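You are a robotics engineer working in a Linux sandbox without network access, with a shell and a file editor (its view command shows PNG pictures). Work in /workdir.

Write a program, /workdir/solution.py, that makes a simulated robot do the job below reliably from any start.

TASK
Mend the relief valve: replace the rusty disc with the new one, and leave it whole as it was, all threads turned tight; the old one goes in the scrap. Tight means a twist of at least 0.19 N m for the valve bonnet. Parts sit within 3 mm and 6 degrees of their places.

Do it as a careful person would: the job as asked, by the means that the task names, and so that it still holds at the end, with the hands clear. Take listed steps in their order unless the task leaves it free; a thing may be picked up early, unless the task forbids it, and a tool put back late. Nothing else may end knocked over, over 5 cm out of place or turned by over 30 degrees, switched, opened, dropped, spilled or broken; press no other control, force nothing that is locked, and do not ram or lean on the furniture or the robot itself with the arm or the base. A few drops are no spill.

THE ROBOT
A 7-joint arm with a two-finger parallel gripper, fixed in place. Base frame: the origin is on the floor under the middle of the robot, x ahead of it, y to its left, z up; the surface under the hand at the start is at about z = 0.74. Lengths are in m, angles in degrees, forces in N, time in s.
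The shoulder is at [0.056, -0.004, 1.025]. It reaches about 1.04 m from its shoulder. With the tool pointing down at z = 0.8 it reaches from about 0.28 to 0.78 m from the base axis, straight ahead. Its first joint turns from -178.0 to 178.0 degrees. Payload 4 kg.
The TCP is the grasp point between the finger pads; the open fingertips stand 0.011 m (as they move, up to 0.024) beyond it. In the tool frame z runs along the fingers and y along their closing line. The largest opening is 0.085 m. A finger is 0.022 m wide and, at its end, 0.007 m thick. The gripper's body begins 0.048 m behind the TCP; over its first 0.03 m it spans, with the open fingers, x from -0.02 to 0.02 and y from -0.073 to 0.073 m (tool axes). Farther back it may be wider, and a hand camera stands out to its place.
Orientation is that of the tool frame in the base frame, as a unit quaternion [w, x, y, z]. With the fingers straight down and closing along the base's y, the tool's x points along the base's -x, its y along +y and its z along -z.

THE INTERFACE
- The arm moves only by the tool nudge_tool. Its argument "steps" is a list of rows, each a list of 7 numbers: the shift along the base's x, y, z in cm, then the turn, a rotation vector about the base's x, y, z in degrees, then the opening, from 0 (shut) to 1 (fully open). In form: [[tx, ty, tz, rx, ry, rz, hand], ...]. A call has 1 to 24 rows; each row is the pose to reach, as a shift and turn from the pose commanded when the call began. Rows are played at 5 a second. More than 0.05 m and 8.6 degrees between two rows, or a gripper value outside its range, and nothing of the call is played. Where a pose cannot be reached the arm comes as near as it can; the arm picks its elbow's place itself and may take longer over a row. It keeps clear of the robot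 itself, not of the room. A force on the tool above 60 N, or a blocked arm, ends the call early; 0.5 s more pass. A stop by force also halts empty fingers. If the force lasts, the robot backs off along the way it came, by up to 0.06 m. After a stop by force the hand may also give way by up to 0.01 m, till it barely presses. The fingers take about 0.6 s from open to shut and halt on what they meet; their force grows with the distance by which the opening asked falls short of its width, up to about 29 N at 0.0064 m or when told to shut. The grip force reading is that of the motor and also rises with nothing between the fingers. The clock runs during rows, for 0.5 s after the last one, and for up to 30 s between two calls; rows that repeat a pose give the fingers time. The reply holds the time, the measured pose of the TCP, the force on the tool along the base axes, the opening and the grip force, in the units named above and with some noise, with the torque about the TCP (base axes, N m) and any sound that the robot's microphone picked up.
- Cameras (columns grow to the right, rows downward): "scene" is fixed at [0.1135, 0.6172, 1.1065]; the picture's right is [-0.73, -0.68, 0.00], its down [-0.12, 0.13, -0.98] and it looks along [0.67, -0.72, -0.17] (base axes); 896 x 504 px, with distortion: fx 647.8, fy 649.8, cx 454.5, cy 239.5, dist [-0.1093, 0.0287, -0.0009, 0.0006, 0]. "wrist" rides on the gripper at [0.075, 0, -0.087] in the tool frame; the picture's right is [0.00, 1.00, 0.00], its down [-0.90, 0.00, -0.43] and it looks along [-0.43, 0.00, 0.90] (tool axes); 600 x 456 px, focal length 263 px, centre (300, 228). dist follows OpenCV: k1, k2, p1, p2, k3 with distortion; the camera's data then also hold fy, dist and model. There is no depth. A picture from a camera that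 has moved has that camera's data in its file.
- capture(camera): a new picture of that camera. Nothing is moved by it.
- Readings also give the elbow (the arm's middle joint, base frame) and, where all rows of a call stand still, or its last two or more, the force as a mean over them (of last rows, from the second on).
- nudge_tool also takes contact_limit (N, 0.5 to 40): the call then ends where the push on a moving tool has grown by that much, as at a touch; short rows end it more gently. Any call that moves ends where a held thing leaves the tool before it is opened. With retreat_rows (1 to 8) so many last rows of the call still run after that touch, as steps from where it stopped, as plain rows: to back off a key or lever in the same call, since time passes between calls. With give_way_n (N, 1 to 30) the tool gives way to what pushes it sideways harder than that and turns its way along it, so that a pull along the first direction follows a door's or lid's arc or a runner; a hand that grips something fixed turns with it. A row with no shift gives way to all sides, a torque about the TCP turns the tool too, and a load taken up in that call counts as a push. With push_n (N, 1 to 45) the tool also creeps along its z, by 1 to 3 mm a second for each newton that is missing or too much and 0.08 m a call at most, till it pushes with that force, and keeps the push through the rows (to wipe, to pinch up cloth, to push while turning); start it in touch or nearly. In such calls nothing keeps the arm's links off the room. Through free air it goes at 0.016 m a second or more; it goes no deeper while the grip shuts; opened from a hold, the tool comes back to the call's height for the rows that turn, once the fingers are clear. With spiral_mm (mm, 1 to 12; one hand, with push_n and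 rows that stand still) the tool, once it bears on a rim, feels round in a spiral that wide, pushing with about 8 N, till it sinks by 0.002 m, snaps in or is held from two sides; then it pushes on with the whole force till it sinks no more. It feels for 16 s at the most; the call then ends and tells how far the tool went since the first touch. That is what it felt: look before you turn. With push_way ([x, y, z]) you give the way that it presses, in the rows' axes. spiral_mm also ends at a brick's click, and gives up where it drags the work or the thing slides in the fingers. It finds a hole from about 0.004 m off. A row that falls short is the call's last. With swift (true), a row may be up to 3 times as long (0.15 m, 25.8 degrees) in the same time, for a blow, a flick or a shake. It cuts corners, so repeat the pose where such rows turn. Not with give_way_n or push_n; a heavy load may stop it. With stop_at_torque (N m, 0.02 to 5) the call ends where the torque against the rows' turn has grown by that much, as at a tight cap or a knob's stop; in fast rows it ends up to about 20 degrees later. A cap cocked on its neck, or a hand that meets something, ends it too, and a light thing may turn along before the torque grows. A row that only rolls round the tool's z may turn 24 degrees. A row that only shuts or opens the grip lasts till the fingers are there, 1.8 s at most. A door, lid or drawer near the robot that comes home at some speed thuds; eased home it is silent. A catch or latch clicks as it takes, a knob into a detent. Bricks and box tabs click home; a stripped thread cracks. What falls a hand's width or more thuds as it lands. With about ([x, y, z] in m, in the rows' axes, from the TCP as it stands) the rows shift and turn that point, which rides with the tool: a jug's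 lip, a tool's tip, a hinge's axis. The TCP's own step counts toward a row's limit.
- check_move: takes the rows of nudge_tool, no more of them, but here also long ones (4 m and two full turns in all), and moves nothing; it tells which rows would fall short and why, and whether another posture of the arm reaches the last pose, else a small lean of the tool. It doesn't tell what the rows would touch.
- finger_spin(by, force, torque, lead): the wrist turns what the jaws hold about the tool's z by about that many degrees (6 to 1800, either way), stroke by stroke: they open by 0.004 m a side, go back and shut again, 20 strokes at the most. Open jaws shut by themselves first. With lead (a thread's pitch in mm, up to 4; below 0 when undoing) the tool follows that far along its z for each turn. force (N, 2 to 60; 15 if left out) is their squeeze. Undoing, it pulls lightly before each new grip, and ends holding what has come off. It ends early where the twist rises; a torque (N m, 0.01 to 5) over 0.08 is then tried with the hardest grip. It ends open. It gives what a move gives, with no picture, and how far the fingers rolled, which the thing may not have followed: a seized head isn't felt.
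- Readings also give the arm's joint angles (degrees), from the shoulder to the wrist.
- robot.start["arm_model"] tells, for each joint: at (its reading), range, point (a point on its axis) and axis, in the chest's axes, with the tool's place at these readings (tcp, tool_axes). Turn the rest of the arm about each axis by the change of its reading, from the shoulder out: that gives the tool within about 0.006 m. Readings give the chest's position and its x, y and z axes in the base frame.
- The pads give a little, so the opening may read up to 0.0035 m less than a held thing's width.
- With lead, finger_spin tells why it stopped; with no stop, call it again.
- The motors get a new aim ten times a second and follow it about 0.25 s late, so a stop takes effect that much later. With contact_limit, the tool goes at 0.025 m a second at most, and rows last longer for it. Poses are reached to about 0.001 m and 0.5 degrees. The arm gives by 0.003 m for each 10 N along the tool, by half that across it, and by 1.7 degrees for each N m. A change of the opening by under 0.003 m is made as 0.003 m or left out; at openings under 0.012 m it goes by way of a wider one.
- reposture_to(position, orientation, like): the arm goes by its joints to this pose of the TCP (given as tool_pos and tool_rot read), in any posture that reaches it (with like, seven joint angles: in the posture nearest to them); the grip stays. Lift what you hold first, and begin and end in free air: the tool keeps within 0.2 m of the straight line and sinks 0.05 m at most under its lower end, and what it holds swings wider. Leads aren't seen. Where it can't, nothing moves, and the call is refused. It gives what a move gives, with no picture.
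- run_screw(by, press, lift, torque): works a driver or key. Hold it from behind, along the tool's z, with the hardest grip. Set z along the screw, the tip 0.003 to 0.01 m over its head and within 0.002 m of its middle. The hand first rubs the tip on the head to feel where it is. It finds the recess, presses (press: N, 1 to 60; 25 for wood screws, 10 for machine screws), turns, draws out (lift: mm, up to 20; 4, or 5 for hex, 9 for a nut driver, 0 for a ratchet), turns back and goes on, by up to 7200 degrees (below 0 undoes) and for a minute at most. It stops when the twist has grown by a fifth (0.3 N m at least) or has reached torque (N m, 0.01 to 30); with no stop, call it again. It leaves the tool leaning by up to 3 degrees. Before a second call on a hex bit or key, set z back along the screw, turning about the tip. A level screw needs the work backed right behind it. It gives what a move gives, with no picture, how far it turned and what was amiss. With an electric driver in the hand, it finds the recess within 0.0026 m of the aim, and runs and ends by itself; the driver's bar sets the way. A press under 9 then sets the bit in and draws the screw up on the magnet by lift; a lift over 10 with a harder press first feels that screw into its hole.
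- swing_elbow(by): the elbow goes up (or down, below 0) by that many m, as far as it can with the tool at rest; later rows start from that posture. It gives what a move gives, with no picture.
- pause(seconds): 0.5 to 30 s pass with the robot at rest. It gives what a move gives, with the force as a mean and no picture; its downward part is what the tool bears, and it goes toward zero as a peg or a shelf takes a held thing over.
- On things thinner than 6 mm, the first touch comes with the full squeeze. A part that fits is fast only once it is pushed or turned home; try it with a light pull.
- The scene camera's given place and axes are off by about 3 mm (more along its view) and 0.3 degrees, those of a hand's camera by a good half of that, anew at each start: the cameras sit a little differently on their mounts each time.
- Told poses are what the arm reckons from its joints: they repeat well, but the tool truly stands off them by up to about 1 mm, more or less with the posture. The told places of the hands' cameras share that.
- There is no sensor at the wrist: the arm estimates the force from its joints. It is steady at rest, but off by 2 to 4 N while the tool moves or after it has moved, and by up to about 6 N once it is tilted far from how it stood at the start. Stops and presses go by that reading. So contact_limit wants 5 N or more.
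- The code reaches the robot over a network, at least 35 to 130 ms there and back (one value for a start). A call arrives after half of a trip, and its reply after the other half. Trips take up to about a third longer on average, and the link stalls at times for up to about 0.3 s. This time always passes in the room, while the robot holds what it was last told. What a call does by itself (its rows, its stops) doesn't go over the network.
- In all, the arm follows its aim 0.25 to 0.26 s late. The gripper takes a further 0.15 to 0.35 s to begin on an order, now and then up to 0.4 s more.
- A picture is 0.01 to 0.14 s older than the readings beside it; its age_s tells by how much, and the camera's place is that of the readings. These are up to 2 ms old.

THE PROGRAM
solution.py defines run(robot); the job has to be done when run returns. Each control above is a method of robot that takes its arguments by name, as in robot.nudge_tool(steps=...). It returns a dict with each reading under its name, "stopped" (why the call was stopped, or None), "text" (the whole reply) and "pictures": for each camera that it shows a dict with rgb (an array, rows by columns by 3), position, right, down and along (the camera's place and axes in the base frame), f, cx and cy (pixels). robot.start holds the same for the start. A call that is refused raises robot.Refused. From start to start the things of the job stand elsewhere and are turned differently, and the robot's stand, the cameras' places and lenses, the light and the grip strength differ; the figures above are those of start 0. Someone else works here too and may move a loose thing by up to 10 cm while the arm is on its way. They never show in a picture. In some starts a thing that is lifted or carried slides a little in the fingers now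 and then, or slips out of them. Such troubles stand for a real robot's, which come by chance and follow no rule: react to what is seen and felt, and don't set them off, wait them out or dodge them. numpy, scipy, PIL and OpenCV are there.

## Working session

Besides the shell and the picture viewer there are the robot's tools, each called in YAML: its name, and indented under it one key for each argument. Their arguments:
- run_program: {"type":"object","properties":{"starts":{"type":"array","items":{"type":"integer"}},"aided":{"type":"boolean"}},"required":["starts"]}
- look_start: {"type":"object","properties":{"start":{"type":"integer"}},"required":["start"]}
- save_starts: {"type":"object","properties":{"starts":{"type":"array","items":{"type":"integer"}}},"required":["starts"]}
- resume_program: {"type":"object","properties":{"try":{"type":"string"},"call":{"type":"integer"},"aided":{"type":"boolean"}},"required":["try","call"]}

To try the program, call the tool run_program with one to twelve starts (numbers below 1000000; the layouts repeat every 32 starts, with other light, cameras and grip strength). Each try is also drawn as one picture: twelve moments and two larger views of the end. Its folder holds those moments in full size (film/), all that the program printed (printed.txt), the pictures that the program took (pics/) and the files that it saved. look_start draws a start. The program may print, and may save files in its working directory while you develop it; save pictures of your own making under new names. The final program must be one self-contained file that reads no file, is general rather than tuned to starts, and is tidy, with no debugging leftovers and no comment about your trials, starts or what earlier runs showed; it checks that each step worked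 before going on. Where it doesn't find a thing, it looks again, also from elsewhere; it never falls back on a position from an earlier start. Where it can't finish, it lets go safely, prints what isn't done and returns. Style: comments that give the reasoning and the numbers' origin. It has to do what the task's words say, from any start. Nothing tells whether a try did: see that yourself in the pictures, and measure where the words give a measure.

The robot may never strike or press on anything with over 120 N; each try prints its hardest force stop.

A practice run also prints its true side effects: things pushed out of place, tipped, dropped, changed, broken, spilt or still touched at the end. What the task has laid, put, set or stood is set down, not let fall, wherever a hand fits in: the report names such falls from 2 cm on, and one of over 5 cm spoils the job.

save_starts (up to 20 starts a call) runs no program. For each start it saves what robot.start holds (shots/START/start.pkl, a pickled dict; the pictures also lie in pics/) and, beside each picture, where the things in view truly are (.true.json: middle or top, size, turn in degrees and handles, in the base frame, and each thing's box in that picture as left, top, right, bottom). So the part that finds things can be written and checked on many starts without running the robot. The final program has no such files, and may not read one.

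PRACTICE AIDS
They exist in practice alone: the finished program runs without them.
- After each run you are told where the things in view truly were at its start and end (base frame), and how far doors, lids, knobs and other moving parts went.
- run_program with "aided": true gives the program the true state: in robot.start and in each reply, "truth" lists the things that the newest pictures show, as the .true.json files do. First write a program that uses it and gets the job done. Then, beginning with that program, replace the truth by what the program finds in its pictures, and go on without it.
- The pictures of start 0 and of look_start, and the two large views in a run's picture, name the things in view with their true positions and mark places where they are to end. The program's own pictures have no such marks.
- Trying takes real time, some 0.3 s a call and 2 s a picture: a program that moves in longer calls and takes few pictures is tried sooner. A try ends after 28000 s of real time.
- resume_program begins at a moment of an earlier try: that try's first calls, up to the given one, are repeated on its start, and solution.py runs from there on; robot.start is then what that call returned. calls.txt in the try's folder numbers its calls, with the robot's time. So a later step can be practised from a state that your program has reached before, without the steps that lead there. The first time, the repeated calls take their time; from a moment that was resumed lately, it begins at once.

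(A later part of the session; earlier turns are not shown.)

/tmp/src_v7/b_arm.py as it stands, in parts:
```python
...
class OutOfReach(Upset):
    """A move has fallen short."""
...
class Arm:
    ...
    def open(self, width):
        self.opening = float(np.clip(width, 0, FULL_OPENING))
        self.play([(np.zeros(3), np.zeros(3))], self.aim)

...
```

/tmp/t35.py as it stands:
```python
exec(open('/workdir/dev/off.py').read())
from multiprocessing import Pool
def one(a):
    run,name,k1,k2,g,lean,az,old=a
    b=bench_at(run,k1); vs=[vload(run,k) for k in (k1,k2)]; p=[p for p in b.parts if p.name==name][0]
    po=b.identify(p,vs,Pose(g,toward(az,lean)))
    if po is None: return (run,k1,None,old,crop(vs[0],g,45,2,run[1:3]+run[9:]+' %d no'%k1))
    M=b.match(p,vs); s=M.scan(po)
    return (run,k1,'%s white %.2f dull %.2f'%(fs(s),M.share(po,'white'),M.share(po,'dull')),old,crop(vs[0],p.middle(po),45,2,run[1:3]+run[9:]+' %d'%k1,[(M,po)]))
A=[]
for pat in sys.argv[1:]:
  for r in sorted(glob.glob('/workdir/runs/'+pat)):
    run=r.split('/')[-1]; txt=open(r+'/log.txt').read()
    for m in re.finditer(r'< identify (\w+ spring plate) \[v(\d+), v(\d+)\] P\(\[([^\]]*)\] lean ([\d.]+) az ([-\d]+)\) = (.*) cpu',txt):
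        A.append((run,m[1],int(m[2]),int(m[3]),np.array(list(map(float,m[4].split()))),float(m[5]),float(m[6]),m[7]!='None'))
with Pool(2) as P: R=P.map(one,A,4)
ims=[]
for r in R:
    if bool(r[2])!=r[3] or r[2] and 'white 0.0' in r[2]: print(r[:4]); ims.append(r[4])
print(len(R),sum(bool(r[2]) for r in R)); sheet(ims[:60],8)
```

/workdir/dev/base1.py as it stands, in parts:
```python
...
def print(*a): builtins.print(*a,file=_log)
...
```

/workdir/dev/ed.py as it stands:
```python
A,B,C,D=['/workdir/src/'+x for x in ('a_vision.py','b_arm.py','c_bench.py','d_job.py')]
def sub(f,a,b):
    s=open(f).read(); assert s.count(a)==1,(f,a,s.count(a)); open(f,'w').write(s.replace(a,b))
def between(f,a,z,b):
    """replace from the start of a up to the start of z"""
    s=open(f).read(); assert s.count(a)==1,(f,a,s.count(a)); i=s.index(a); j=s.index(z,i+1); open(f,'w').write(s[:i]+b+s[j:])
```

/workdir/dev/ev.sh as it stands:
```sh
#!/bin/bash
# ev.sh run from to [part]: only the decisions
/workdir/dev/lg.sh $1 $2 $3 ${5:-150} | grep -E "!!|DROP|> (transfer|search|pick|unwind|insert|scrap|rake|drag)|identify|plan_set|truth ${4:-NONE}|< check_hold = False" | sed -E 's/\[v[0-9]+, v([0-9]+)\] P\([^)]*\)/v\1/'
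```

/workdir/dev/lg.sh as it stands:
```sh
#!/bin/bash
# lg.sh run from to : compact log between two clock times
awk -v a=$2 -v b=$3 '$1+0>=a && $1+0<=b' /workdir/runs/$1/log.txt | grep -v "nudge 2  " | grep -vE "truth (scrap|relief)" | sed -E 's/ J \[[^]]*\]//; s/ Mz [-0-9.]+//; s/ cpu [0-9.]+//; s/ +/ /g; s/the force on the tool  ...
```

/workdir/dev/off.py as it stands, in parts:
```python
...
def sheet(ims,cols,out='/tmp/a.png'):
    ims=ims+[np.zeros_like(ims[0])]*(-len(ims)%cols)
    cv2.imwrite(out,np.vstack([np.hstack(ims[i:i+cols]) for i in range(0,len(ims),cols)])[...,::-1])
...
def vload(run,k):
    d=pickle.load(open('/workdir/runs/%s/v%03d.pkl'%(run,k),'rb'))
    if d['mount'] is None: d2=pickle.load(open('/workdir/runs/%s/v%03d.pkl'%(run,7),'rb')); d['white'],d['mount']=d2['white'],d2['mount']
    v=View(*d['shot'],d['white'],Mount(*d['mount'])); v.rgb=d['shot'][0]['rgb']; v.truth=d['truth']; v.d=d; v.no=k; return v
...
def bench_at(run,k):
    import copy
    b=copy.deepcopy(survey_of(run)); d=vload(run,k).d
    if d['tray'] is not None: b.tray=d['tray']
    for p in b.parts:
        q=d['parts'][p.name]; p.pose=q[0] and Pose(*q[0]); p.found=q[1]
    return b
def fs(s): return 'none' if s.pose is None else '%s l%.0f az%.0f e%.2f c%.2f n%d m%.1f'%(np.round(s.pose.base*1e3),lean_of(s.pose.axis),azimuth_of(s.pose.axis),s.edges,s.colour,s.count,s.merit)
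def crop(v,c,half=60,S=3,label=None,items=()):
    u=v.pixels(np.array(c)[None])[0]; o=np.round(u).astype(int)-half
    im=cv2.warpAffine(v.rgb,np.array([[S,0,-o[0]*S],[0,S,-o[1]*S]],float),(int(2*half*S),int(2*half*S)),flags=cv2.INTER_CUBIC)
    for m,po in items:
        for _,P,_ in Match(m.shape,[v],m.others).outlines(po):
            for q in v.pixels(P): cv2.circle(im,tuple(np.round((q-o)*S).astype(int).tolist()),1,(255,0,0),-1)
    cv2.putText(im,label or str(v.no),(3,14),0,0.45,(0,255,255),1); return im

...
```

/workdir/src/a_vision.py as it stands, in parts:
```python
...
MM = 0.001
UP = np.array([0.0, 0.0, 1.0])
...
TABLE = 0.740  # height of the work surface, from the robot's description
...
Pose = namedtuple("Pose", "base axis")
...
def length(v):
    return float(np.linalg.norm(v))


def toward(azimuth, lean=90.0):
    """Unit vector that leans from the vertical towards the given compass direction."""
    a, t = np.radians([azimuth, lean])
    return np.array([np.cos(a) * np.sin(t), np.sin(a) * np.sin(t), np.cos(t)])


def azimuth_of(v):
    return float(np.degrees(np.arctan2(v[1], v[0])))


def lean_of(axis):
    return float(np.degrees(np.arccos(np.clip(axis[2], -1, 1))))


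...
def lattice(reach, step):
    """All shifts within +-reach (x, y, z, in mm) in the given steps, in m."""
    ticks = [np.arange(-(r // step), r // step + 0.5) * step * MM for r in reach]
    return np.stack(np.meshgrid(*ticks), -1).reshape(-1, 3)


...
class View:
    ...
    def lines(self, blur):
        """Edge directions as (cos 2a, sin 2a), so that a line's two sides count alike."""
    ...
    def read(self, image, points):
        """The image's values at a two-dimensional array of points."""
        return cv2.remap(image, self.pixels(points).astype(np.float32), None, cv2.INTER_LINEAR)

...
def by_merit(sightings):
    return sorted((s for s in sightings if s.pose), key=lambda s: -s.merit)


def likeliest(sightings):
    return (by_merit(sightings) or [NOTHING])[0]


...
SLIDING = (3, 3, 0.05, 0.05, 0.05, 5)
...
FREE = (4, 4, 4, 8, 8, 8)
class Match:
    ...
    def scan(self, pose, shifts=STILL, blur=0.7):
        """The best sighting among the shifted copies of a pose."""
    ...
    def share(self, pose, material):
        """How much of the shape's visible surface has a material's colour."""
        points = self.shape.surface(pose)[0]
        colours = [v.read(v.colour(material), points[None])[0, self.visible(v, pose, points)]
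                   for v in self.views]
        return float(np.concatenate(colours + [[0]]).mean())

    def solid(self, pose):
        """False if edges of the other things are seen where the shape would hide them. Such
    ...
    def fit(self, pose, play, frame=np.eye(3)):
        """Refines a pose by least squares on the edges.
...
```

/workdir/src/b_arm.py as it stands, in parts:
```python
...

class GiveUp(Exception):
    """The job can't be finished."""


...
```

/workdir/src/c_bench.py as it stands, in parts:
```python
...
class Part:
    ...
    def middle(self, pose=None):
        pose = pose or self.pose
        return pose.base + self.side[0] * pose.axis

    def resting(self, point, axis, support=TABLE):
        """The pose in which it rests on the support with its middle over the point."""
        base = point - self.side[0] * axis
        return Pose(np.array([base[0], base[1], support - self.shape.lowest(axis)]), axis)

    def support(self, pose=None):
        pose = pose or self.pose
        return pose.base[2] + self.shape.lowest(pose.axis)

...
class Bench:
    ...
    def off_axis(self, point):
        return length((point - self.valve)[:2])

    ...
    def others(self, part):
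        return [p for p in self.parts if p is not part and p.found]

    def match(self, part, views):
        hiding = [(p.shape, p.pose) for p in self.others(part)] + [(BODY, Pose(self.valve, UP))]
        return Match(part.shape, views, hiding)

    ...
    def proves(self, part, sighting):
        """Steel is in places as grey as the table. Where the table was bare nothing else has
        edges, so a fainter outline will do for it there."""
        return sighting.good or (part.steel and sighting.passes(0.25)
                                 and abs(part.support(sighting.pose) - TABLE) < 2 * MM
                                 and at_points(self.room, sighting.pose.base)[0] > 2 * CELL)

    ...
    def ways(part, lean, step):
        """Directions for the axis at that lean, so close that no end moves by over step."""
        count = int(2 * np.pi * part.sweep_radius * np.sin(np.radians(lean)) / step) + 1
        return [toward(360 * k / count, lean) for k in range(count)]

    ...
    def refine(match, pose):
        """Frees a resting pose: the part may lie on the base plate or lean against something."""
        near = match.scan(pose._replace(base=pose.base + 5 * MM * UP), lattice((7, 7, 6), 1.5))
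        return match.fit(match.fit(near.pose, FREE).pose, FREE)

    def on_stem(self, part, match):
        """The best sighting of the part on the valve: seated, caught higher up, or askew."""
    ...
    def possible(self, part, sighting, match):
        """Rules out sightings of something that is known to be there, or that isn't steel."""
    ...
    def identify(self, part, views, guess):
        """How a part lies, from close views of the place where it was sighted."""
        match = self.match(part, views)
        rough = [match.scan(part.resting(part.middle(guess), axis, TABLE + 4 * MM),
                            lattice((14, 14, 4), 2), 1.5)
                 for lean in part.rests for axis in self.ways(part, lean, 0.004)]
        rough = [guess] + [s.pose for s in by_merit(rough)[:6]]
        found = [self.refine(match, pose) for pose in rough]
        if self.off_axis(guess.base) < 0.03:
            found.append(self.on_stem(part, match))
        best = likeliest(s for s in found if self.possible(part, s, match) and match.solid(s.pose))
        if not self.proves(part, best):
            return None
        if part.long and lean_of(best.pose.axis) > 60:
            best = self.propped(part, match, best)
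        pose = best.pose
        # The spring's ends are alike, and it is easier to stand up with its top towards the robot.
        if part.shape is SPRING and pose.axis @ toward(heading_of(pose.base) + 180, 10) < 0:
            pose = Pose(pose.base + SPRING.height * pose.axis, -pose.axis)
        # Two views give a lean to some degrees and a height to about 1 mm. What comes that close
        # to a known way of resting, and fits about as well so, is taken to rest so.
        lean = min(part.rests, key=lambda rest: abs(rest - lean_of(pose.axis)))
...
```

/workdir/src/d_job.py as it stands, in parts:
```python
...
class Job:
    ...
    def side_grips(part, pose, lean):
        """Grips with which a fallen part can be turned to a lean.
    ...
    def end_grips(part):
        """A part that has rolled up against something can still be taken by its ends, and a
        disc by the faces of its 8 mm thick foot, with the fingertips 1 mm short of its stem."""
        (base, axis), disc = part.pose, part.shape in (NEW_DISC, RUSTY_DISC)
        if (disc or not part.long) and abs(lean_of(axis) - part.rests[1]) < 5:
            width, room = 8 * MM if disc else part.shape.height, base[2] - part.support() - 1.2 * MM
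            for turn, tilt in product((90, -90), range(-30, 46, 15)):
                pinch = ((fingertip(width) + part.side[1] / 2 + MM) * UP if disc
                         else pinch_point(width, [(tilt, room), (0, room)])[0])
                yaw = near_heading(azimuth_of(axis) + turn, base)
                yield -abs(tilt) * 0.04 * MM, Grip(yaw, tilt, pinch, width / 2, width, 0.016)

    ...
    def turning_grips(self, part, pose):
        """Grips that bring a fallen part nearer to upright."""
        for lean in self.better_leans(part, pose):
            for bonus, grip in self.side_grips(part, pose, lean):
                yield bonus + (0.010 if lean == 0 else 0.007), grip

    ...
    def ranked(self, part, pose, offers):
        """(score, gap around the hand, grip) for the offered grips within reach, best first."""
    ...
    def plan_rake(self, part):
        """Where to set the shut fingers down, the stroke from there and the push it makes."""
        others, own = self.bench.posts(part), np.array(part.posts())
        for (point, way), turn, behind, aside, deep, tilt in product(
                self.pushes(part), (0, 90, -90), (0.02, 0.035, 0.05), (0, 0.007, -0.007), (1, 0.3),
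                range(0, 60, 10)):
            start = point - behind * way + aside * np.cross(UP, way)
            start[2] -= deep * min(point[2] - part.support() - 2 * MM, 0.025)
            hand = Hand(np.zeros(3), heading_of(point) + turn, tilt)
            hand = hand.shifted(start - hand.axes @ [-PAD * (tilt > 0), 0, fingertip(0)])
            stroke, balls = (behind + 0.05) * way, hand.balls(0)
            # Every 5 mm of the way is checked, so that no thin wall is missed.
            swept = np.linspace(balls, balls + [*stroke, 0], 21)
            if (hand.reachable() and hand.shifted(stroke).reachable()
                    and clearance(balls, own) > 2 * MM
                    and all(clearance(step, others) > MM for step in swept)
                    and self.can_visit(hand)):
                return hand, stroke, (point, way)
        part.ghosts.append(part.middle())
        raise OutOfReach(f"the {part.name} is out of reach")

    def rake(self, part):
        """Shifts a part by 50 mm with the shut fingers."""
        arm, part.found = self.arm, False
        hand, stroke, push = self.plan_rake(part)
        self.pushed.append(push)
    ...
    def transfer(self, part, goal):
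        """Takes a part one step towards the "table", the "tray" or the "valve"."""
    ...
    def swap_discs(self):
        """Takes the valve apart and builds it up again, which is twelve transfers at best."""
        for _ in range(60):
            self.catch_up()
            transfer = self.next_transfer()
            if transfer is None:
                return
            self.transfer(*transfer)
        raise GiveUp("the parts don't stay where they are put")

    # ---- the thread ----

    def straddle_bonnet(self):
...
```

run_program:
  starts: [50,57,56,63,64,67]
  aided: true

```text
start 50: the program ran to its end; ended at 1090 s after 728 calls; force stops 0; side effects: none; picture: runs/023_start50/film.png
truly, at the start (base frame, m): new disc middle [0.772, 0.041, 0.792], turned -177.0 degrees; valve bonnet middle [0.68, 0.15, 0.858], turned -90.0 degrees; scrap top [0.69, -0.16, 0.744], turned -90.0 degrees; scrap tray middle [0.69, -0.16, 0.755], turned -90.0 degrees
truly, at the end (base frame, m): valve bonnet middle [0.68, 0.15, 0.858], turned -32.0 degrees; rusty disc middle [0.69, -0.159, 0.796], turned -116.0 degrees; scrap top [0.69, -0.16, 0.744], turned -90.0 degrees; relief valve leaflet middle [0.981, 0.1, 0.873], turned -92.0 degrees; scrap tray middle [0.69, -0.16, 0.755], turned -90.0 degrees
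The valve has its new disc and is tight; the rusty disc is in the scrap.
t=1089 views=139 129 SLIP 7; ; 188 DROP bonnet; 246 DROP bonnet; 306 DROP bonnet; 376 DROP bonnet; 500 DROP lower spring plate; 575 DROP spindle guide; 902 SLIP 6;

start 57: the program ran to its end; ended at 1110 s after 825 calls; force stops 0; side effects: none; picture: runs/023_start57/film.png
truly, at the start (base frame, m): new disc middle [0.629, -0.087, 0.792], turned 163.0 degrees; valve bonnet middle [0.68, 0.05, 0.858], turned -90.0 degrees; scrap top [0.69, -0.26, 0.744], turned -90.0 degrees
truly, at the end (base frame, m): valve bonnet middle [0.68, 0.05, 0.858], turned -87.0 degrees; rusty disc middle [0.691, -0.259, 0.796], turned 97.0 degrees; scrap top [0.69, -0.26, 0.744], turned -90.0 degrees; relief valve leaflet middle [0.987, -0.078, 0.873], turned -86.0 degrees; scrap tray middle [0.69, -0.26, 0.755], turned -90.0 degrees
The valve has its new disc and is tight; the rusty disc is in the scrap.
t=1110 views=149 122 DROP bonnet; 239 DROP spring; 286 DROP spring; 444 DROP rusty disc; 513 DROP rusty disc; 744 DROP spindle guide

start 56: the program ran to its end; ended at 1583 s after 1198 calls; force stops 0; side effects: none; picture: runs/023_start56/film.png
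truly, at the start (base frame, m): new disc middle [0.723, 0.154, 0.792], turned -104.0 degrees; valve bonnet middle [0.68, 0.05, 0.858], turned -90.0 degrees; scrap top [0.69, -0.26, 0.744], turned -90.0 degrees
truly, at the end (base frame, m): valve bonnet middle [0.68, 0.05, 0.858], turned -72.0 degrees; rusty disc middle [0.687, -0.259, 0.796], turned -117.0 degrees; scrap top [0.69, -0.26, 0.744], turned -90.0 degrees; relief valve leaflet middle [0.916, 0.183, 0.873], turned -81.0 degrees; scrap tray middle [0.69, -0.26, 0.755], turned -90.0 degrees
The valve has its new disc and is tight; the rusty disc is in the scrap.
t=1583 views=232 162 DROP upper spring plate; 425 DROP lower spring plate; 944 lower spring plate is not where it was; 984 lower spring plate is not where it was; 1123 lower spring plate is not where it was; 1281 DROP lower spring plate

start 63: the program ran to its end; ended at 1171 s after 849 calls; force stops 0; side effects: none; picture: runs/023_start63/film.png
truly, at the start (base frame, m): new disc middle [0.782, 0.129, 0.792], turned -109.0 degrees; valve bonnet middle [0.68, 0.15, 0.858], turned -90.0 degrees
truly, at the end (base frame, m): valve bonnet middle [0.68, 0.15, 0.858], turned 16.0 degrees; rusty disc middle [0.736, -0.125, 0.796], turned -114.0 degrees; scrap top [0.733, -0.124, 0.744], turned -172.0 degrees; scrap tray middle [0.733, -0.124, 0.755], turned -172.0 degrees; relief valve leaflet middle [0.996, 0.283, 0.873], turned -100.0 degrees
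The valve has its new disc and is tight; the rusty disc is in the scrap.
t=1171 views=158 138 DROP bonnet; 193 DROP bonnet; 348 DROP lower spring plate; 388 SLIP 7; ; 545 DROP spindle guide; 682 DROP spring; 862 DROP spring

start 64: the program ran to its end; ended at 933 s after 685 calls; force stops 0; side effects: none; picture: runs/023_start64/film.png
truly, at the start (base frame, m): new disc middle [0.705, 0.162, 0.792], turned 19.0 degrees; valve bonnet middle [0.73, 0.05, 0.858], turned -90.0 degrees; scrap top [0.74, -0.26, 0.744], turned -90.0 degrees
truly, at the end (base frame, m): valve bonnet middle [0.73, 0.05, 0.858], turned -73.0 degrees; rusty disc middle [0.74, -0.26, 0.796], turned -115.0 degrees; scrap top [0.74, -0.26, 0.744], turned -90.0 degrees; relief valve leaflet middle [1.058, 0.06, 0.873], turned -87.0 degrees; scrap tray middle [0.74, -0.26, 0.755], turned -90.0 degrees
The valve has its new disc and is tight; the rusty disc is in the scrap.
t=933 views=128 125 DROP bonnet; 311 DROP spindle guide; 430 DROP spindle guide; 476 DROP spindle guide; 647 SLIP 4;

start 67: the program ran to its end; ended at 2202 s after 1560 calls; force stops 0; side effects: none; picture: runs/023_start67/film.png
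truly, at the start (base frame, m): new disc middle [0.555, -0.034, 0.792], turned -3.0 degrees; valve bonnet middle [0.68, 0.05, 0.858], turned -90.0 degrees; scrap top [0.69, -0.26, 0.744], turned -90.0 degrees
truly, at the end (base frame, m): new disc middle [0.555, -0.034, 0.792], turned -3.0 degrees; spindle guide middle [0.68, 0.05, 0.813], turned -90.0 degrees; spring plate middle [0.68, 0.05, 0.835], turned -90.0 degrees; valve spring middle [0.701, 0.084, 0.765], turned 40.0 degrees; spring plate middle [0.47, 0.07, 0.747], turned 148.0 degrees; valve bonnet middle [0.58, 0.15, 0.8], turned -59.0 degrees; rusty disc middle [0.68, 0.05, 0.835], turned -90.0 degrees; scrap top [0.69, -0.26, 0.744], turned -90.0 degrees
Stopped: it takes too long. Not done: scrap the rusty disc; fit the new disc; fit the spindle guide; fit the lower spring plate; fit the spring; fit the upper spring plate; fit the bonnet; tighten the bonnet.
t=2202 views=424 157 SLIP 10;; 202 DROP upper spring plate; 286 DROP spring; 310 spring is out of reach; 441 spring is out of reach; 561 spring is out of reach; 684 spring is out of reach; 807 spring is out of reach; 926 spring is out of reach; 1034 spring is out of reach; 1159 spring is out of reach; 1279 spring is out of reach; 1397 spring is out of reach; 1518 spring is out of reach; 1648 spring is out of reach; 1767 spring is out of reach; 1878 spring is out of reach; 2006 spring is out of reach; 2138 spring is out of reach; 2201 it takes too long
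```

```bash
cd /workdir; dev/ev.sh 023_start67 270 450 "valve spring" | head -30; echo; dev/ev.sh 023_start56 415 1290 "spring plate" | head -90; dev/lg.sh 023_start67 286 312 | grep view; dev/ev.sh 023_start63 0 1200 "scrap" | grep -n scrap; grep -n "truth scrap tray\|find_tray" runs/023_start63/log.txt | cut -c1-200
```

```text
 282.9 truth valve spring [0.679, 0.05, 0.915] 0
 282.9 < plan_set_aside = H([0.7106 0.1902 0.7691] 16 -0.1)
 286.4 DROP spring [0.7042 0.1625 0.8447]
 286.4 !! Upset travel DROP spring
 286.4 > recover DROP spring
 290.1 > search spring
 294.6 truth valve spring [0.701, 0.084, 0.765] 90
 307.5 < identify spring v43 = P([0.6882 0.0982 0.7622] lean 83.7 az -50)
 307.5 > transfer spring table
 310.4 > rake spring
 310.4 !! OutOfReach rake the spring is out of reach
 316.1 > unwind
 333.2 > search spring
 394.7 < identify spring v57 = None
 440.8 < identify spring v67 = P([0.6892 0.0986 0.7627] lean 83.5 az -50)
 440.8 > transfer spring table
 440.8 > rake spring
 440.8 !! OutOfReach rake the spring is out of reach
 448.5 > unwind

 420.6 > insert
 425.1 DROP lower spring plate [0.6247 0.061 0.9211]
 425.1 !! Upset travel DROP lower spring plate
 425.1 > recover DROP lower spring plate
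 428.9 > search lower spring plate
 433.4 truth spring plate [0.566, 0.074, 0.747] 180
 436.2 truth spring plate [0.285, 0.202, 0.747] 180
 441.0 truth spring plate [0.566, 0.074, 0.747] 180
 445.1 truth spring plate [0.285, 0.202, 0.747] 180
 445.1 < identify lower spring plate v67 = P([0.5647 0.0735 0.754 ] lean 180.0 az 48)
 445.1 > transfer lower spring plate table
 445.1 > pick lower spring plate G(yaw 0 tilt 45 pinch [-5. 0. 19.1] spare 22)
 456.1 truth spring plate [0.566, 0.074, 0.747] 180
 464.4 truth spring plate [0.566, 0.075, 0.747] 180
 468.0 truth spring plate [0.565, 0.075, 0.777] 180
 468.0 < plan_set_aside = H([0.5256 0.0902 0.7658] 144 -45.1)
 478.1 truth spring plate [0.542, 0.081, 0.796] 90
 485.2 > search lower spring plate
 495.3 truth spring plate [0.542, 0.081, 0.755] 90
 495.3 truth spring plate [0.285, 0.202, 0.747] 180
 507.1 < identify lower spring plate v76 = None
 522.6 < identify lower spring plate v78 = None
 534.5 < identify lower spring plate v80 = None
 555.4 < identify lower spring plate v84 = None
 570.2 < identify lower spring plate v86 = None
 579.2 < identify lower spring plate v88 = None
 602.1 < identify lower spring plate v92 = None
 626.4 < identify lower spring plate v96 = None
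 635.9 < identify lower spring plate v98 = None
 658.6 < identify lower spring plate v102 = None
 673.1 < identify lower spring plate v104 = None
 711.1 < identify lower spring plate v110 = None
 728.3 < identify lower spring plate v112 = None
 748.7 < identify lower spring plate v116 = None
 762.8 < identify lower spring plate v118 = None
 773.0 < identify lower spring plate v120 = None
 784.3 < identify lower spring plate v122 = None
 805.4 < identify lower spring plate v126 = None
 818.4 < identify lower spring plate v128 = None
 842.1 < identify lower spring plate v132 = P([0.543 0.0782 0.7558] lean 90.0 az 143)
 842.1 > transfer lower spring plate table
 842.1 > pick lower spring plate G(yaw -37 tilt 42 pinch [ 7.5 0. 20.9] spare 22)
 860.0 truth spring plate [0.542, 0.08, 0.755] 90
 863.5 truth spring plate [0.542, 0.081, 0.785] 90
 863.5 < check_hold = False
 865.8 truth spring plate [0.541, 0.081, 0.789] 90
 865.8 < plan_set_aside = H([0.5283 0.0638 0.7729] 54 33.3)
 872.6 truth spring plate [0.54, 0.082, 0.799] 98
 880.1 > search lower spring plate
 888.1 truth spring plate [0.539, 0.08, 0.756] 90
 888.1 truth spring plate [0.285, 0.202, 0.747] 180
 899.6 < identify lower spring plate v142 = P([0.5408 0.0813 0.7558] lean 90.0 az -123)
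 899.6 > transfer lower spring plate table
 903.8 > pick lower spring plate G(yaw 57 tilt 39 pinch [ 8. 0. 20.3] spare 22)
 919.8 truth spring plate [0.539, 0.081, 0.755] 90
 923.6 truth spring plate [0.538, 0.08, 0.792] 90
 923.6 < plan_set_aside = H([0.522 0.0759 0.7642] 143 -51.2)
 931.5 truth spring plate [0.531, 0.071, 0.781] 179
 931.5 < check_hold = False
 933.8 < plan_set_aside = H([0.5189 0.0781 0.7647] 143 -54.8)
 937.4 truth spring plate [0.529, 0.072, 0.782] 176
 944.4 truth spring plate [0.529, 0.071, 0.747] 180
 944.4 !! Upset set_down the lower spring plate is not where it was
 948.3 > search lower spring plate
 958.5 truth spring plate [0.285, 0.202, 0.747] 180
 961.4 truth spring plate [0.529, 0.071, 0.747] 180
 961.4 truth spring plate [0.285, 0.202, 0.747] 180
 965.9 truth spring plate [0.529, 0.071, 0.747] 180
 970.0 truth spring plate [0.285, 0.202, 0.747] 180
 970.0 < identify lower spring plate v154 = P([0.529 0.0703 0.754 ] lean 180.0 az 67)
 970.0 > transfer lower spring plate table
 974.8 > pick lower spring plate G(yaw 30 tilt 39 pinch [-4.5 0. 19.4] spare 22)
 984.3 !! Upset approach the lower spring plate is not where it was
 988.2 > search lower spring plate
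1006.5 < identify lower spring plate v159 = P([0.4429 0.0187 0.754 ] lean 180.0 az 77)
1006.5 > transfer lower spring plate table
1009.9 > pick lower spring plate G(yaw 0 tilt -39 pinch [ 4.5 0. 19.4] spare 22)
1026.7 truth spring plate [0.443, 0.02, 0.747] 180
1026.7 truth spring plate [0.285, 0.202, 0.747] 180
1030.3 truth spring plate [0.442, 0.02, 0.777] 180
1030.3 truth spring plate [0.285, 0.202, 0.747] 180
1030.3 < plan_set_aside = H([0.4408 0.0024 0.7647] 93 50.7)
1038.4 truth spring plate [0.44, 0.022, 0.798] 90
1045.7 > search lower spring plate
1054.3 truth spring plate [0.441, 0.022, 0.756] 90
1070.5 < identify lower spring plate v168 = P([0.4411 0.0237 0.7558] lean 90.0 az -86)
1070.5 > transfer lower spring plate table
1074.3 > pick lower spring plate G(yaw 94 tilt 39 pinch [ 8. 0. 20.3] spare 22)
1096.0 truth spring plate [0.44, 0.022, 0.785] 90
1096.0 < check_hold = False
 294.6 view 40 [0.6526 0.077 1.0006] w 0.0851
 297.3 view 41 [0.6185 0.2127 1.0014] w 0.0851
 303.6 view 42 [0.7069 0.0332 0.8733] w 0.0851
 307.5 view 43 [0.6933 0.1325 0.8771] w 0.0851
44: 464.8 > scrap
7:  10.0       truth scrap tray [0.733, -0.124, 0.755] 0
19:  20.2    < find_tray [v1, v2, v3, v4] = [[ 0.735 -0.125  0.744], 10] cpu 0.2
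552: 473.7      < find_tray [v66] = [[ 0.735 -0.125  0.744], 10] cpu 0.1
558: 477.1      < find_tray [v67] = [[ 0.73  -0.125  0.744], 10] cpu 0.1
```

```bash
cd /workdir && dev/lg.sh 023_start56 478 560 170 | grep -E "view|candidate|identify|look_at \[" | head -30; cat > /tmp/t41.py <<'E'
exec(open('/workdir/dev/off.py').read())
ims=[]
for k in (73,74,81,82): ims.append(crop(vload('023_start56',k),[0.542,0.081,0.755],70,3))
for k in (40,41,42,43): ims.append(crop(vload('023_start67',k),[0.701,0.084,0.765],105,2))
sheet(ims,4)
E
python3 /tmp/t41.py
```

```text
 478.1 view 72 [0.5258 0.09 0.8062] w 0.0307
 488.0 > look_at [0.54 0.0799 0.74 ] 0.2700 0.0700
 495.3 view 73 [ 0.4824 -0.0003 1.0009] w 0.0852
 498.1 view 74 [0.4598 0.1377 1.001 ] w 0.0852
 498.1 candidate S(P([0.5338 0.0763 0.754 ] lean 180.0 az 0) e0.24 c1.00 n119 m0.4)
 498.1 > look_at [0.5338 0.0763 0.7485] 0.1100 0.0500
 503.0 view 75 [0.542 0.0267 0.8587] w 0.0852
 507.1 view 76 [0.5254 0.1256 0.8586] w 0.0852
 507.1 < identify lower spring plate [v75, v76] P([0.5338 0.0763 0.754 ] lean 180.0 az 0) = None
 507.1 candidate S(P([ 0.6238 -0.2601 0.7663] lean 91.5 az -175) e0.41 c0.80 n43 m1.1)
 507.1 > look_at [ 0.6183 -0.2606 0.7662] 0.1100 0.0500
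 518.5 view 77 [ 0.5971 -0.306 0.8764] w 0.0852
 522.6 view 78 [ 0.6393 -0.2147 0.8761] w 0.0852
 522.6 < identify lower spring plate [v77, v78] P([ 0.6238 -0.2601 0.7663] lean 91.5 az -175) = None
 522.6 candidate S(P([0.281 0.2003 0.7565] lean 86.1 az -178) e0.26 c1.00 n35 m0.4)
 522.6 > look_at [0.2755 0.2001 0.7569] 0.1100 0.0500
 530.5 view 79 [0.3096 0.1637 0.8667] w 0.0852
 534.5 view 80 [0.2413 0.2366 0.8669] w 0.0852
 534.5 < identify lower spring plate [v79, v80] P([0.281 0.2003 0.7565] lean 86.1 az -178) = None
 534.5 no more candidates
 534.5 > look_at [0.54 0.0799 0.74 ] 0.1700 0.0700
 542.8 view 81 [0.5516 0.0109 0.9099] w 0.0852
 545.5 view 82 [0.5285 0.1491 0.91 ] w 0.0852
 545.5 candidate S(P([0.3063 0.1988 0.74 ] lean 0.0 az 0) e0.40 c1.00 n69 m1.7)
 545.5 > look_at [0.3063 0.1988 0.7455] 0.1100 0.0500
 550.9 view 83 [0.3376 0.16 0.8553] w 0.0852
 555.4 view 84 [0.2748 0.2377 0.8552] w 0.0852
 555.4 < identify lower spring plate [v83, v84] P([0.3063 0.1988 0.74 ] lean 0.0 az 0) = None
 555.4 candidate S(P([0.6416 0.0068 0.7541] lean 92.2 az 180) e0.34 c0.65 n165 m1.2)
 555.4 > look_at [0.6361 0.0069 0.7539] 0.1100 0.0500
```

View /tmp/a.png

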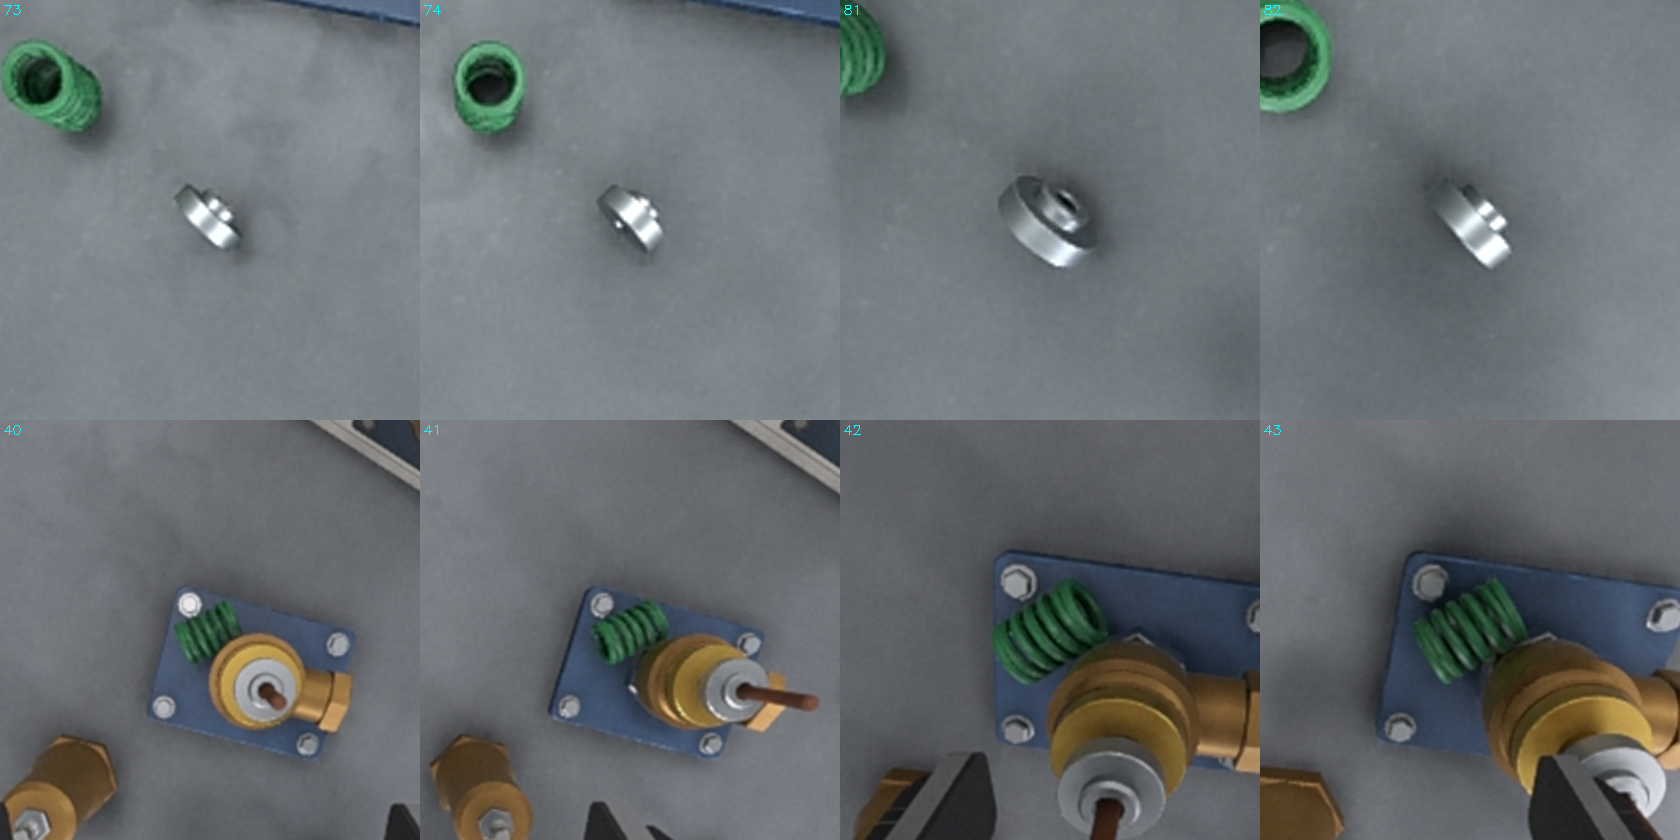

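```bash
cd /workdir && cat > /tmp/t42.py <<'E'
exec(open('/workdir/dev/off.py').read())
run='023_start56'; ims=[]
vs=[vload(run,k) for k in (75,76)]; b=bench_at(run,75); p=b.stack[1]; m=b.match(p,vs)
guess=Pose(np.array([0.5338,0.0763,0.754]),-UP)
rough = [m.scan(p.resting(p.middle(guess), axis, TABLE + 4 * MM),lattice((14, 14, 4), 2), 1.5) for lean in p.rests for axis in b.ways(p, lean, 0.004)]
for s in by_merit(rough)[:8]:
    r=b.refine(m,s.pose); print(fs(s),'|',fs(r),'white %.2f'%m.share(r.pose,'white'),b.possible(p,r,m),m.solid(r.pose),b.proves(p,r),'sup %.1f'%(1e3*(p.support(r.pose)-TABLE)))
t=m.fit(m.scan(Pose(np.array([0.543,0.0782,0.7558]),toward(143,90)),lattice((4,4,0),.5)).pose,SLIDING); print(fs(t)); print(fs(m.fit(t.pose,FREE)))
r=b.refine(m,by_merit(rough)[0].pose)
for v in vs: ims+=[crop(v,p.middle(t.pose),45,4),crop(v,p.middle(t.pose),45,4,items=[(m,t.pose)]),crop(v,p.middle(t.pose),45,4,items=[(m,r.pose)])]
sheet(ims,3); print(vs[0].faint)
E
python3 /tmp/t42.py
```

```text
[538.  82. 754.] l180 az0 e0.32 c1.00 n186 m1.7 | [539.  81. 754.] l178 az-59 e0.24 c1.00 n186 m0.6 white 0.08 True True False sup -0.1
[538.  82. 744.] l0 az0 e0.27 c1.00 n280 m1.1 | [539.  80. 747.] l4 az70 e0.20 c1.00 n289 m-0.0 white 0.12 True True False sup 6.3
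[535.  83. 756.] l90 az-29 e0.22 c1.00 n200 m0.2 | [532.  81. 754.] l91 az-31 e0.21 c1.00 n194 m0.1 white 0.14 True True False sup -2.0
[543.  74. 760.] l90 az158 e0.21 c1.00 n171 m0.1 | [542.  74. 757.] l91 az155 e0.19 c1.00 n173 m-0.2 white 0.18 True True False sup 1.4
[542.  79. 756.] l90 az144 e0.20 c1.00 n180 m-0.0 | [542.  79. 753.] l88 az143 e0.31 c1.00 n179 m1.4 white 0.15 True True False sup -2.5
[542.  84. 764.] l90 az-43 e0.19 c1.00 n220 m-0.2 | [543.  83. 770.] l89 az-43 e0.18 c1.00 n207 m-0.3 white 0.10 True True False sup 13.9
[544.  95. 756.] l90 az-115 e0.17 c1.00 n178 m-0.4 | [544.  96. 757.] l94 az-114 e0.13 c1.00 n202 m-0.9 white 0.07 True True False sup 0.6
[547.  95. 758.] l90 az-130 e0.17 c1.00 n181 m-0.4 | [548.  94. 759.] l92 az-129 e0.14 c1.00 n180 m-0.8 white 0.04 True True False sup 3.3
[543.  78. 756.] l90 az144 e0.23 c1.00 n178 m0.4
[542.  79. 754.] l88 az143 e0.30 c1.00 n180 m1.4
0.01825173580273986
```

View /tmp/a.png

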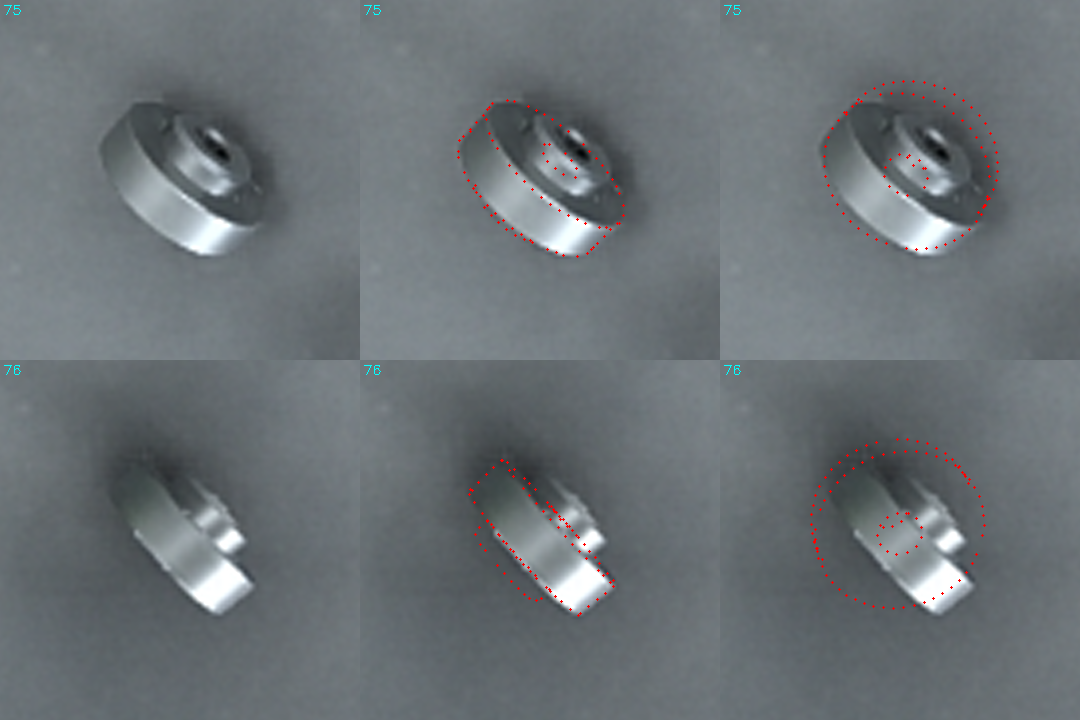

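```bash
cd /workdir && cat > /tmp/t42.py <<'E'
exec(open('/workdir/dev/off.py').read())
run='023_start56'; ims=[]
vs=[vload(run,k) for k in (75,76)]; b=bench_at(run,75); p=b.stack[1]; m=b.match(p,vs)
print([t for v in vs for t in v.truth if 'plate' in t['name']])
for az in range(-50,-20,4):
    r=m.scan(Pose(np.array([0.535,0.084,0.7558]),toward(az,90)),lattice((5,5,3),.5)); print(fs(r),'|',fs(m.fit(r.pose,FREE)))
r=m.scan(Pose(np.array([0.535,0.084,0.7558]),toward(-37,90)),lattice((5,5,0),.5)); t=m.fit(r.pose,SLIDING); print(fs(t))
for v in vs:
    print(fs(b.match(p,[v]).scan(t.pose)),fs(b.match(p,[v]).fit(t.pose,SLIDING)))
    L=v.lines(0.7); v2=copy(v); v2.rgb=np.dstack([np.clip(np.linalg.norm(L,axis=2)*255,0,255)]*3).astype(np.uint8)
    ims+=[crop(v,p.middle(t.pose),40,5),crop(v,p.middle(t.pose),40,5,items=[(m,t.pose)]),crop(v2,p.middle(t.pose),40,5,items=[(m,t.pose)])]
sheet(ims,3); print(vs[0].faint)
E
python3 /tmp/t42.py
```

```text
[{'name': 'spring plate', 'centre': [0.542, 0.081, 0.755], 'size': [0.031, 0.031, 0.014], 'yaw': 54.0, 'tilt': 90, 'foot_top_z': [0.734, 0.777]}, {'name': 'spring plate', 'centre': [0.542, 0.081, 0.755], 'size': [0.031, 0.031, 0.014], 'yaw': 54.0, 'tilt': 90, 'foot_top_z': [0.734, 0.777]}, {'name': 'spring plate', 'centre': [0.285, 0.202, 0.747], 'size': [0.031, 0.031, 0.014], 'yaw': 8.0, 'tilt': 180, 'foot_top_z': [0.74, 0.754]}]
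[537.  89. 753.] l90 az-50 e0.12 c1.00 n208 m-1.2 | [536.  89. 752.] l91 az-47 e0.16 c1.00 n187 m-0.6
[535.  87. 753.] l90 az-46 e0.16 c1.00 n194 m-0.6 | [535.  86. 752.] l90 az-43 e0.17 c1.00 n213 m-0.4
[535.  86. 753.] l90 az-42 e0.21 c1.00 n217 m0.1 | [534.  85. 754.] l92 az-37 e0.29 c1.00 n205 m1.3
[535.  84. 754.] l90 az-38 e0.28 c1.00 n204 m1.2 | [534.  84. 754.] l92 az-36 e0.29 c1.00 n202 m1.3
[534.  84. 754.] l90 az-34 e0.29 c1.00 n197 m1.3 | [534.  84. 754.] l92 az-36 e0.29 c1.00 n200 m1.3
[532.  80. 754.] l90 az-30 e0.22 c1.00 n197 m0.3 | [532.  80. 753.] l90 az-30 e0.22 c1.00 n196 m0.3
[532.  79. 755.] l90 az-26 e0.21 c1.00 n199 m0.2 | [532.  80. 754.] l90 az-28 e0.21 c1.00 n191 m0.1
[532.  79. 755.] l90 az-22 e0.17 c1.00 n199 m-0.4 | [531.  79. 754.] l89 az-23 e0.18 c1.00 n197 m-0.3
[535.  84. 756.] l90 az-36 e0.28 c1.00 n199 m1.2
[535.  84. 756.] l90 az-36 e0.31 c1.00 n105 m1.2 [535.  84. 756.] l90 az-35 e0.32 c1.00 n104 m1.3
[535.  84. 756.] l90 az-36 e0.25 c1.00 n94 m0.5 [535.  85. 756.] l90 az-37 e0.24 c1.00 n98 m0.4
0.01825173580273986
```

View /tmp/a.png

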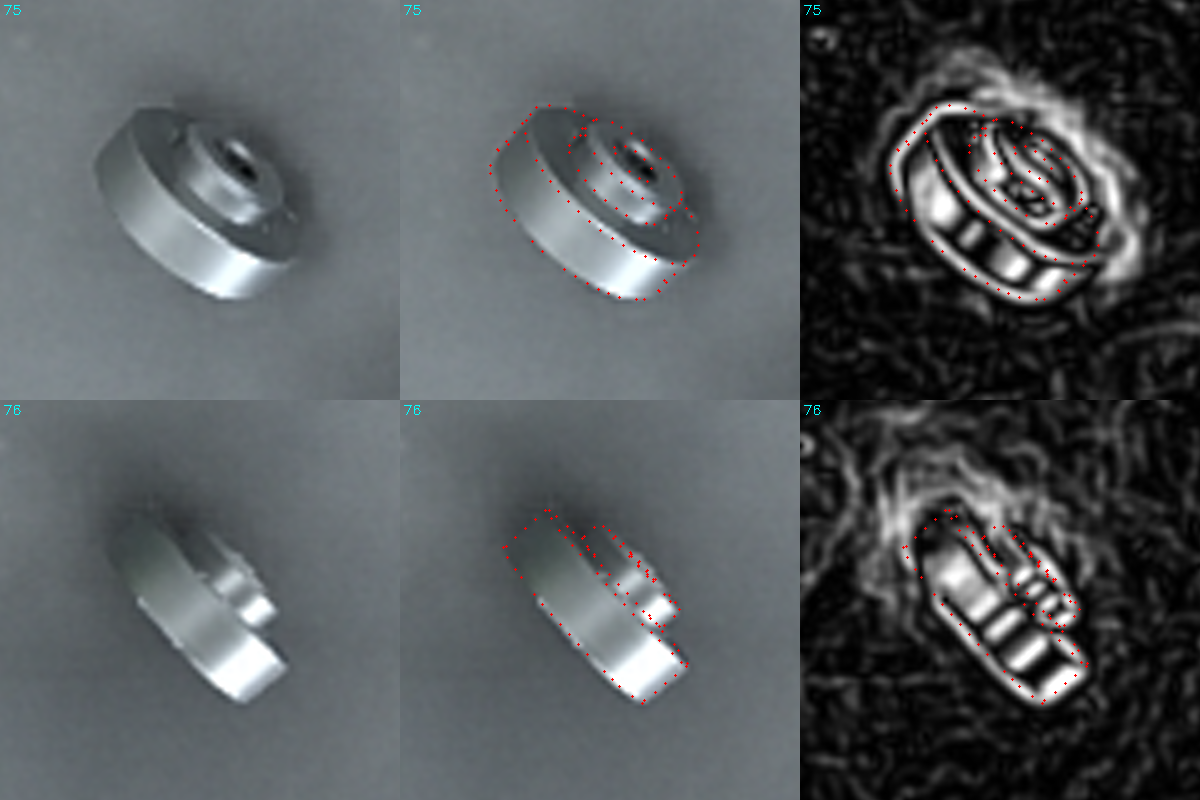

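```bash
cd /workdir && python3 - <<'E'
exec(open('/workdir/dev/ed.py').read())
between(C,'''        rough = [match.scan(part.resting(part.middle(guess), axis, TABLE + 4 * MM),''','''        if part.long and lean_of(best''','''        step = min(0.004, part.sweep_radius / 8)
        rough = [match.scan(part.resting(part.middle(guess), axis, TABLE + 4 * MM),
                            lattice((14, 14, 4), 2), 1.5)
                 for lean in part.rests for axis in self.ways(part, lean, step)]
        rough = [guess] + [s.pose for s in by_merit(rough)[:8]]
        found = [self.refine(match, pose) for pose in rough]
        found += [match.fit(part.resting(part.middle(pose), pose.axis), SLIDING) for pose in rough]
        if self.off_axis(guess.base) < 0.03:
            found.append(self.on_stem(part, match))
        best = likeliest(s for s in found if self.possible(part, s, match)
                         and self.proves(part, s) and match.solid(s.pose))
        if not best.pose:
            return None
''')
sub(D,'''abs(lean_of(axis) - part.rests[1]) < 5:''','''abs(lean_of(axis) - part.rests[1]) < 12:''')
sub(B,'''class GiveUp(Exception):''','''class Blocked(Upset):
    """The hand can't get at a part because of another one."""

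    def __init__(self, part):
        super().__init__(f"the {part.name} is in the way")
        self.part = part


class GiveUp(Exception):''')
sub(D,'''        part.ghosts.append(part.middle())
        raise OutOfReach(f"the {part.name} is out of reach")

    def rake(self, part):
        """Shifts a part by 50 mm with the shut fingers."""
        arm, part.found = self.arm, False
''','''        # Of several parts that stand close by, the uppermost has to go first.
        near = [other for other in self.bench.others(part) if lean_of(other.pose.axis) < 3
                and length((other.middle() - part.middle())[:2]) < 0.075]
        if near:
            raise Blocked(max(near, key=lambda other: other.pose.base[2]))
        part.ghosts.append(part.middle())
        part.found = False
        raise OutOfReach(f"the {part.name} is out of reach")

    def rake(self, part):
        """Shifts a part by 50 mm with the shut fingers."""
        arm = self.arm
''')
sub(D,'''            self.transfer(*transfer)
''','''            try:
                self.transfer(*transfer)
            except Blocked as blocked:
                self.transfer(blocked.part, "table")
''')
E
cat > /tmp/t43.py <<'E'
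exec(open('/workdir/dev/off.py').read())
run='023_start56'
vs=[vload(run,k) for k in (75,76)]; b=bench_at(run,75); p=b.stack[1]
po=b.identify(p,vs,Pose(np.array([0.5338,0.0763,0.754]),-UP)); print(po and (po.base*1e3,lean_of(po.axis),azimuth_of(po.axis)))
run='023_start67'
vs=[vload(run,k) for k in (42,43)]; b=bench_at(run,42); p=b.stack[2]
p.pose=po=b.identify(p,vs,Pose(np.array([0.6882,0.0982,0.7622]),toward(-50,84))); print(po and (po.base*1e3,lean_of(po.axis),azimuth_of(po.axis)))
j=Job.__new__(Job); j.bench=b; j.pushed=[]; j.misses=[]; j.can_visit=lambda h: True; p.found=True
for gone in [None,b.stack[1],b.stack[0],b.rusty]:
    if gone: gone.found=False
    print('without',gone and gone.name)
    for sc,gap,g in j.ranked(p,p.pose,[*j.turning_grips(p,p.pose),*j.end_grips(p),*j.side_grips(p,p.pose,lean_of(p.pose.axis))])[:2]: print('   %.4f %.4f'%(sc,gap),g)
    t0=time.process_time()
    try: print('   ',j.plan_rake(p)[:2])
    except Upset as e: print('   ',e,time.process_time()-t0)
E
python3 /tmp/t43.py;  OMP_NUM_THREADS=1 python3 /tmp/t35.py '01[89]_*' '02*_*'
```

```text
(array([534.63,  83.89, 755.8 ]), 89.99858380924915, -34.470375507487375)
(array([688.21,  98.22, 762.21]), 83.55159206555135, -49.68970124907513)
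without None
   -0.0086 -0.0093 Grip(yaw=40.310298750924865, tilt=0, pinch=array([0.  , 0.  , 0.01]), height=np.float64(0.0185), width=np.float64(0.037), spare=0.016)
   -0.0091 -0.0078 Grip(yaw=-139.68970124907514, tilt=0, pinch=array([0.  , 0.  , 0.01]), height=np.float64(0.0185), width=np.float64(0.037), spare=0.016)
    the lower spring plate is in the way 2.466177478999999
without lower spring plate
   -0.0086 -0.0093 Grip(yaw=40.310298750924865, tilt=0, pinch=array([0.  , 0.  , 0.01]), height=np.float64(0.0185), width=np.float64(0.037), spare=0.016)
   -0.0091 -0.0078 Grip(yaw=-139.68970124907514, tilt=0, pinch=array([0.  , 0.  , 0.01]), height=np.float64(0.0185), width=np.float64(0.037), spare=0.016)
    the spindle guide is in the way 2.4895230480000006
without spindle guide
   -0.0086 -0.0093 Grip(yaw=40.310298750924865, tilt=0, pinch=array([0.  , 0.  , 0.01]), height=np.float64(0.0185), width=np.float64(0.037), spare=0.016)
   -0.0091 -0.0078 Grip(yaw=-139.68970124907514, tilt=0, pinch=array([0.  , 0.  , 0.01]), height=np.float64(0.0185), width=np.float64(0.037), spare=0.016)
    the rusty disc is in the way 2.513671413000001
without rusty disc
   -0.0005 -0.0026 Grip(yaw=40.310298750924865, tilt=0, pinch=array([0.  , 0.  , 0.01]), height=np.float64(0.0185), width=np.float64(0.037), spare=0.016)
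   -0.0028 -0.0026 Grip(yaw=-139.68970124907514, tilt=0, pinch=array([0.  , 0.  , 0.01]), height=np.float64(0.0185), width=np.float64(0.037), spare=0.016)
    the spring is out of reach 2.765591493999999
('020_start46', 40, '[523. 151. 740.] l0 az-115 e0.60 c1.00 n270 m6.5 white 0.09 dull 0.23', True)
('021_start47', 40, '[587. 109. 740.] l0 az-122 e0.55 c1.00 n267 m5.7 white 0.08 dull 0.30', True)
('023_start56', 75, '[535.  84. 756.] l90 az-34 e0.29 c1.00 n198 m1.3 white 0.14 dull 0.55', False)
('023_start56', 121, '[543.  78. 756.] l90 az143 e0.29 c1.00 n171 m1.1 white 0.20 dull 0.53', False)
('023_start56', 153, '[529.  70. 754.] l180 az67 e0.58 c1.00 n185 m5.1 white 0.06 dull 0.29', True)
200 90
```

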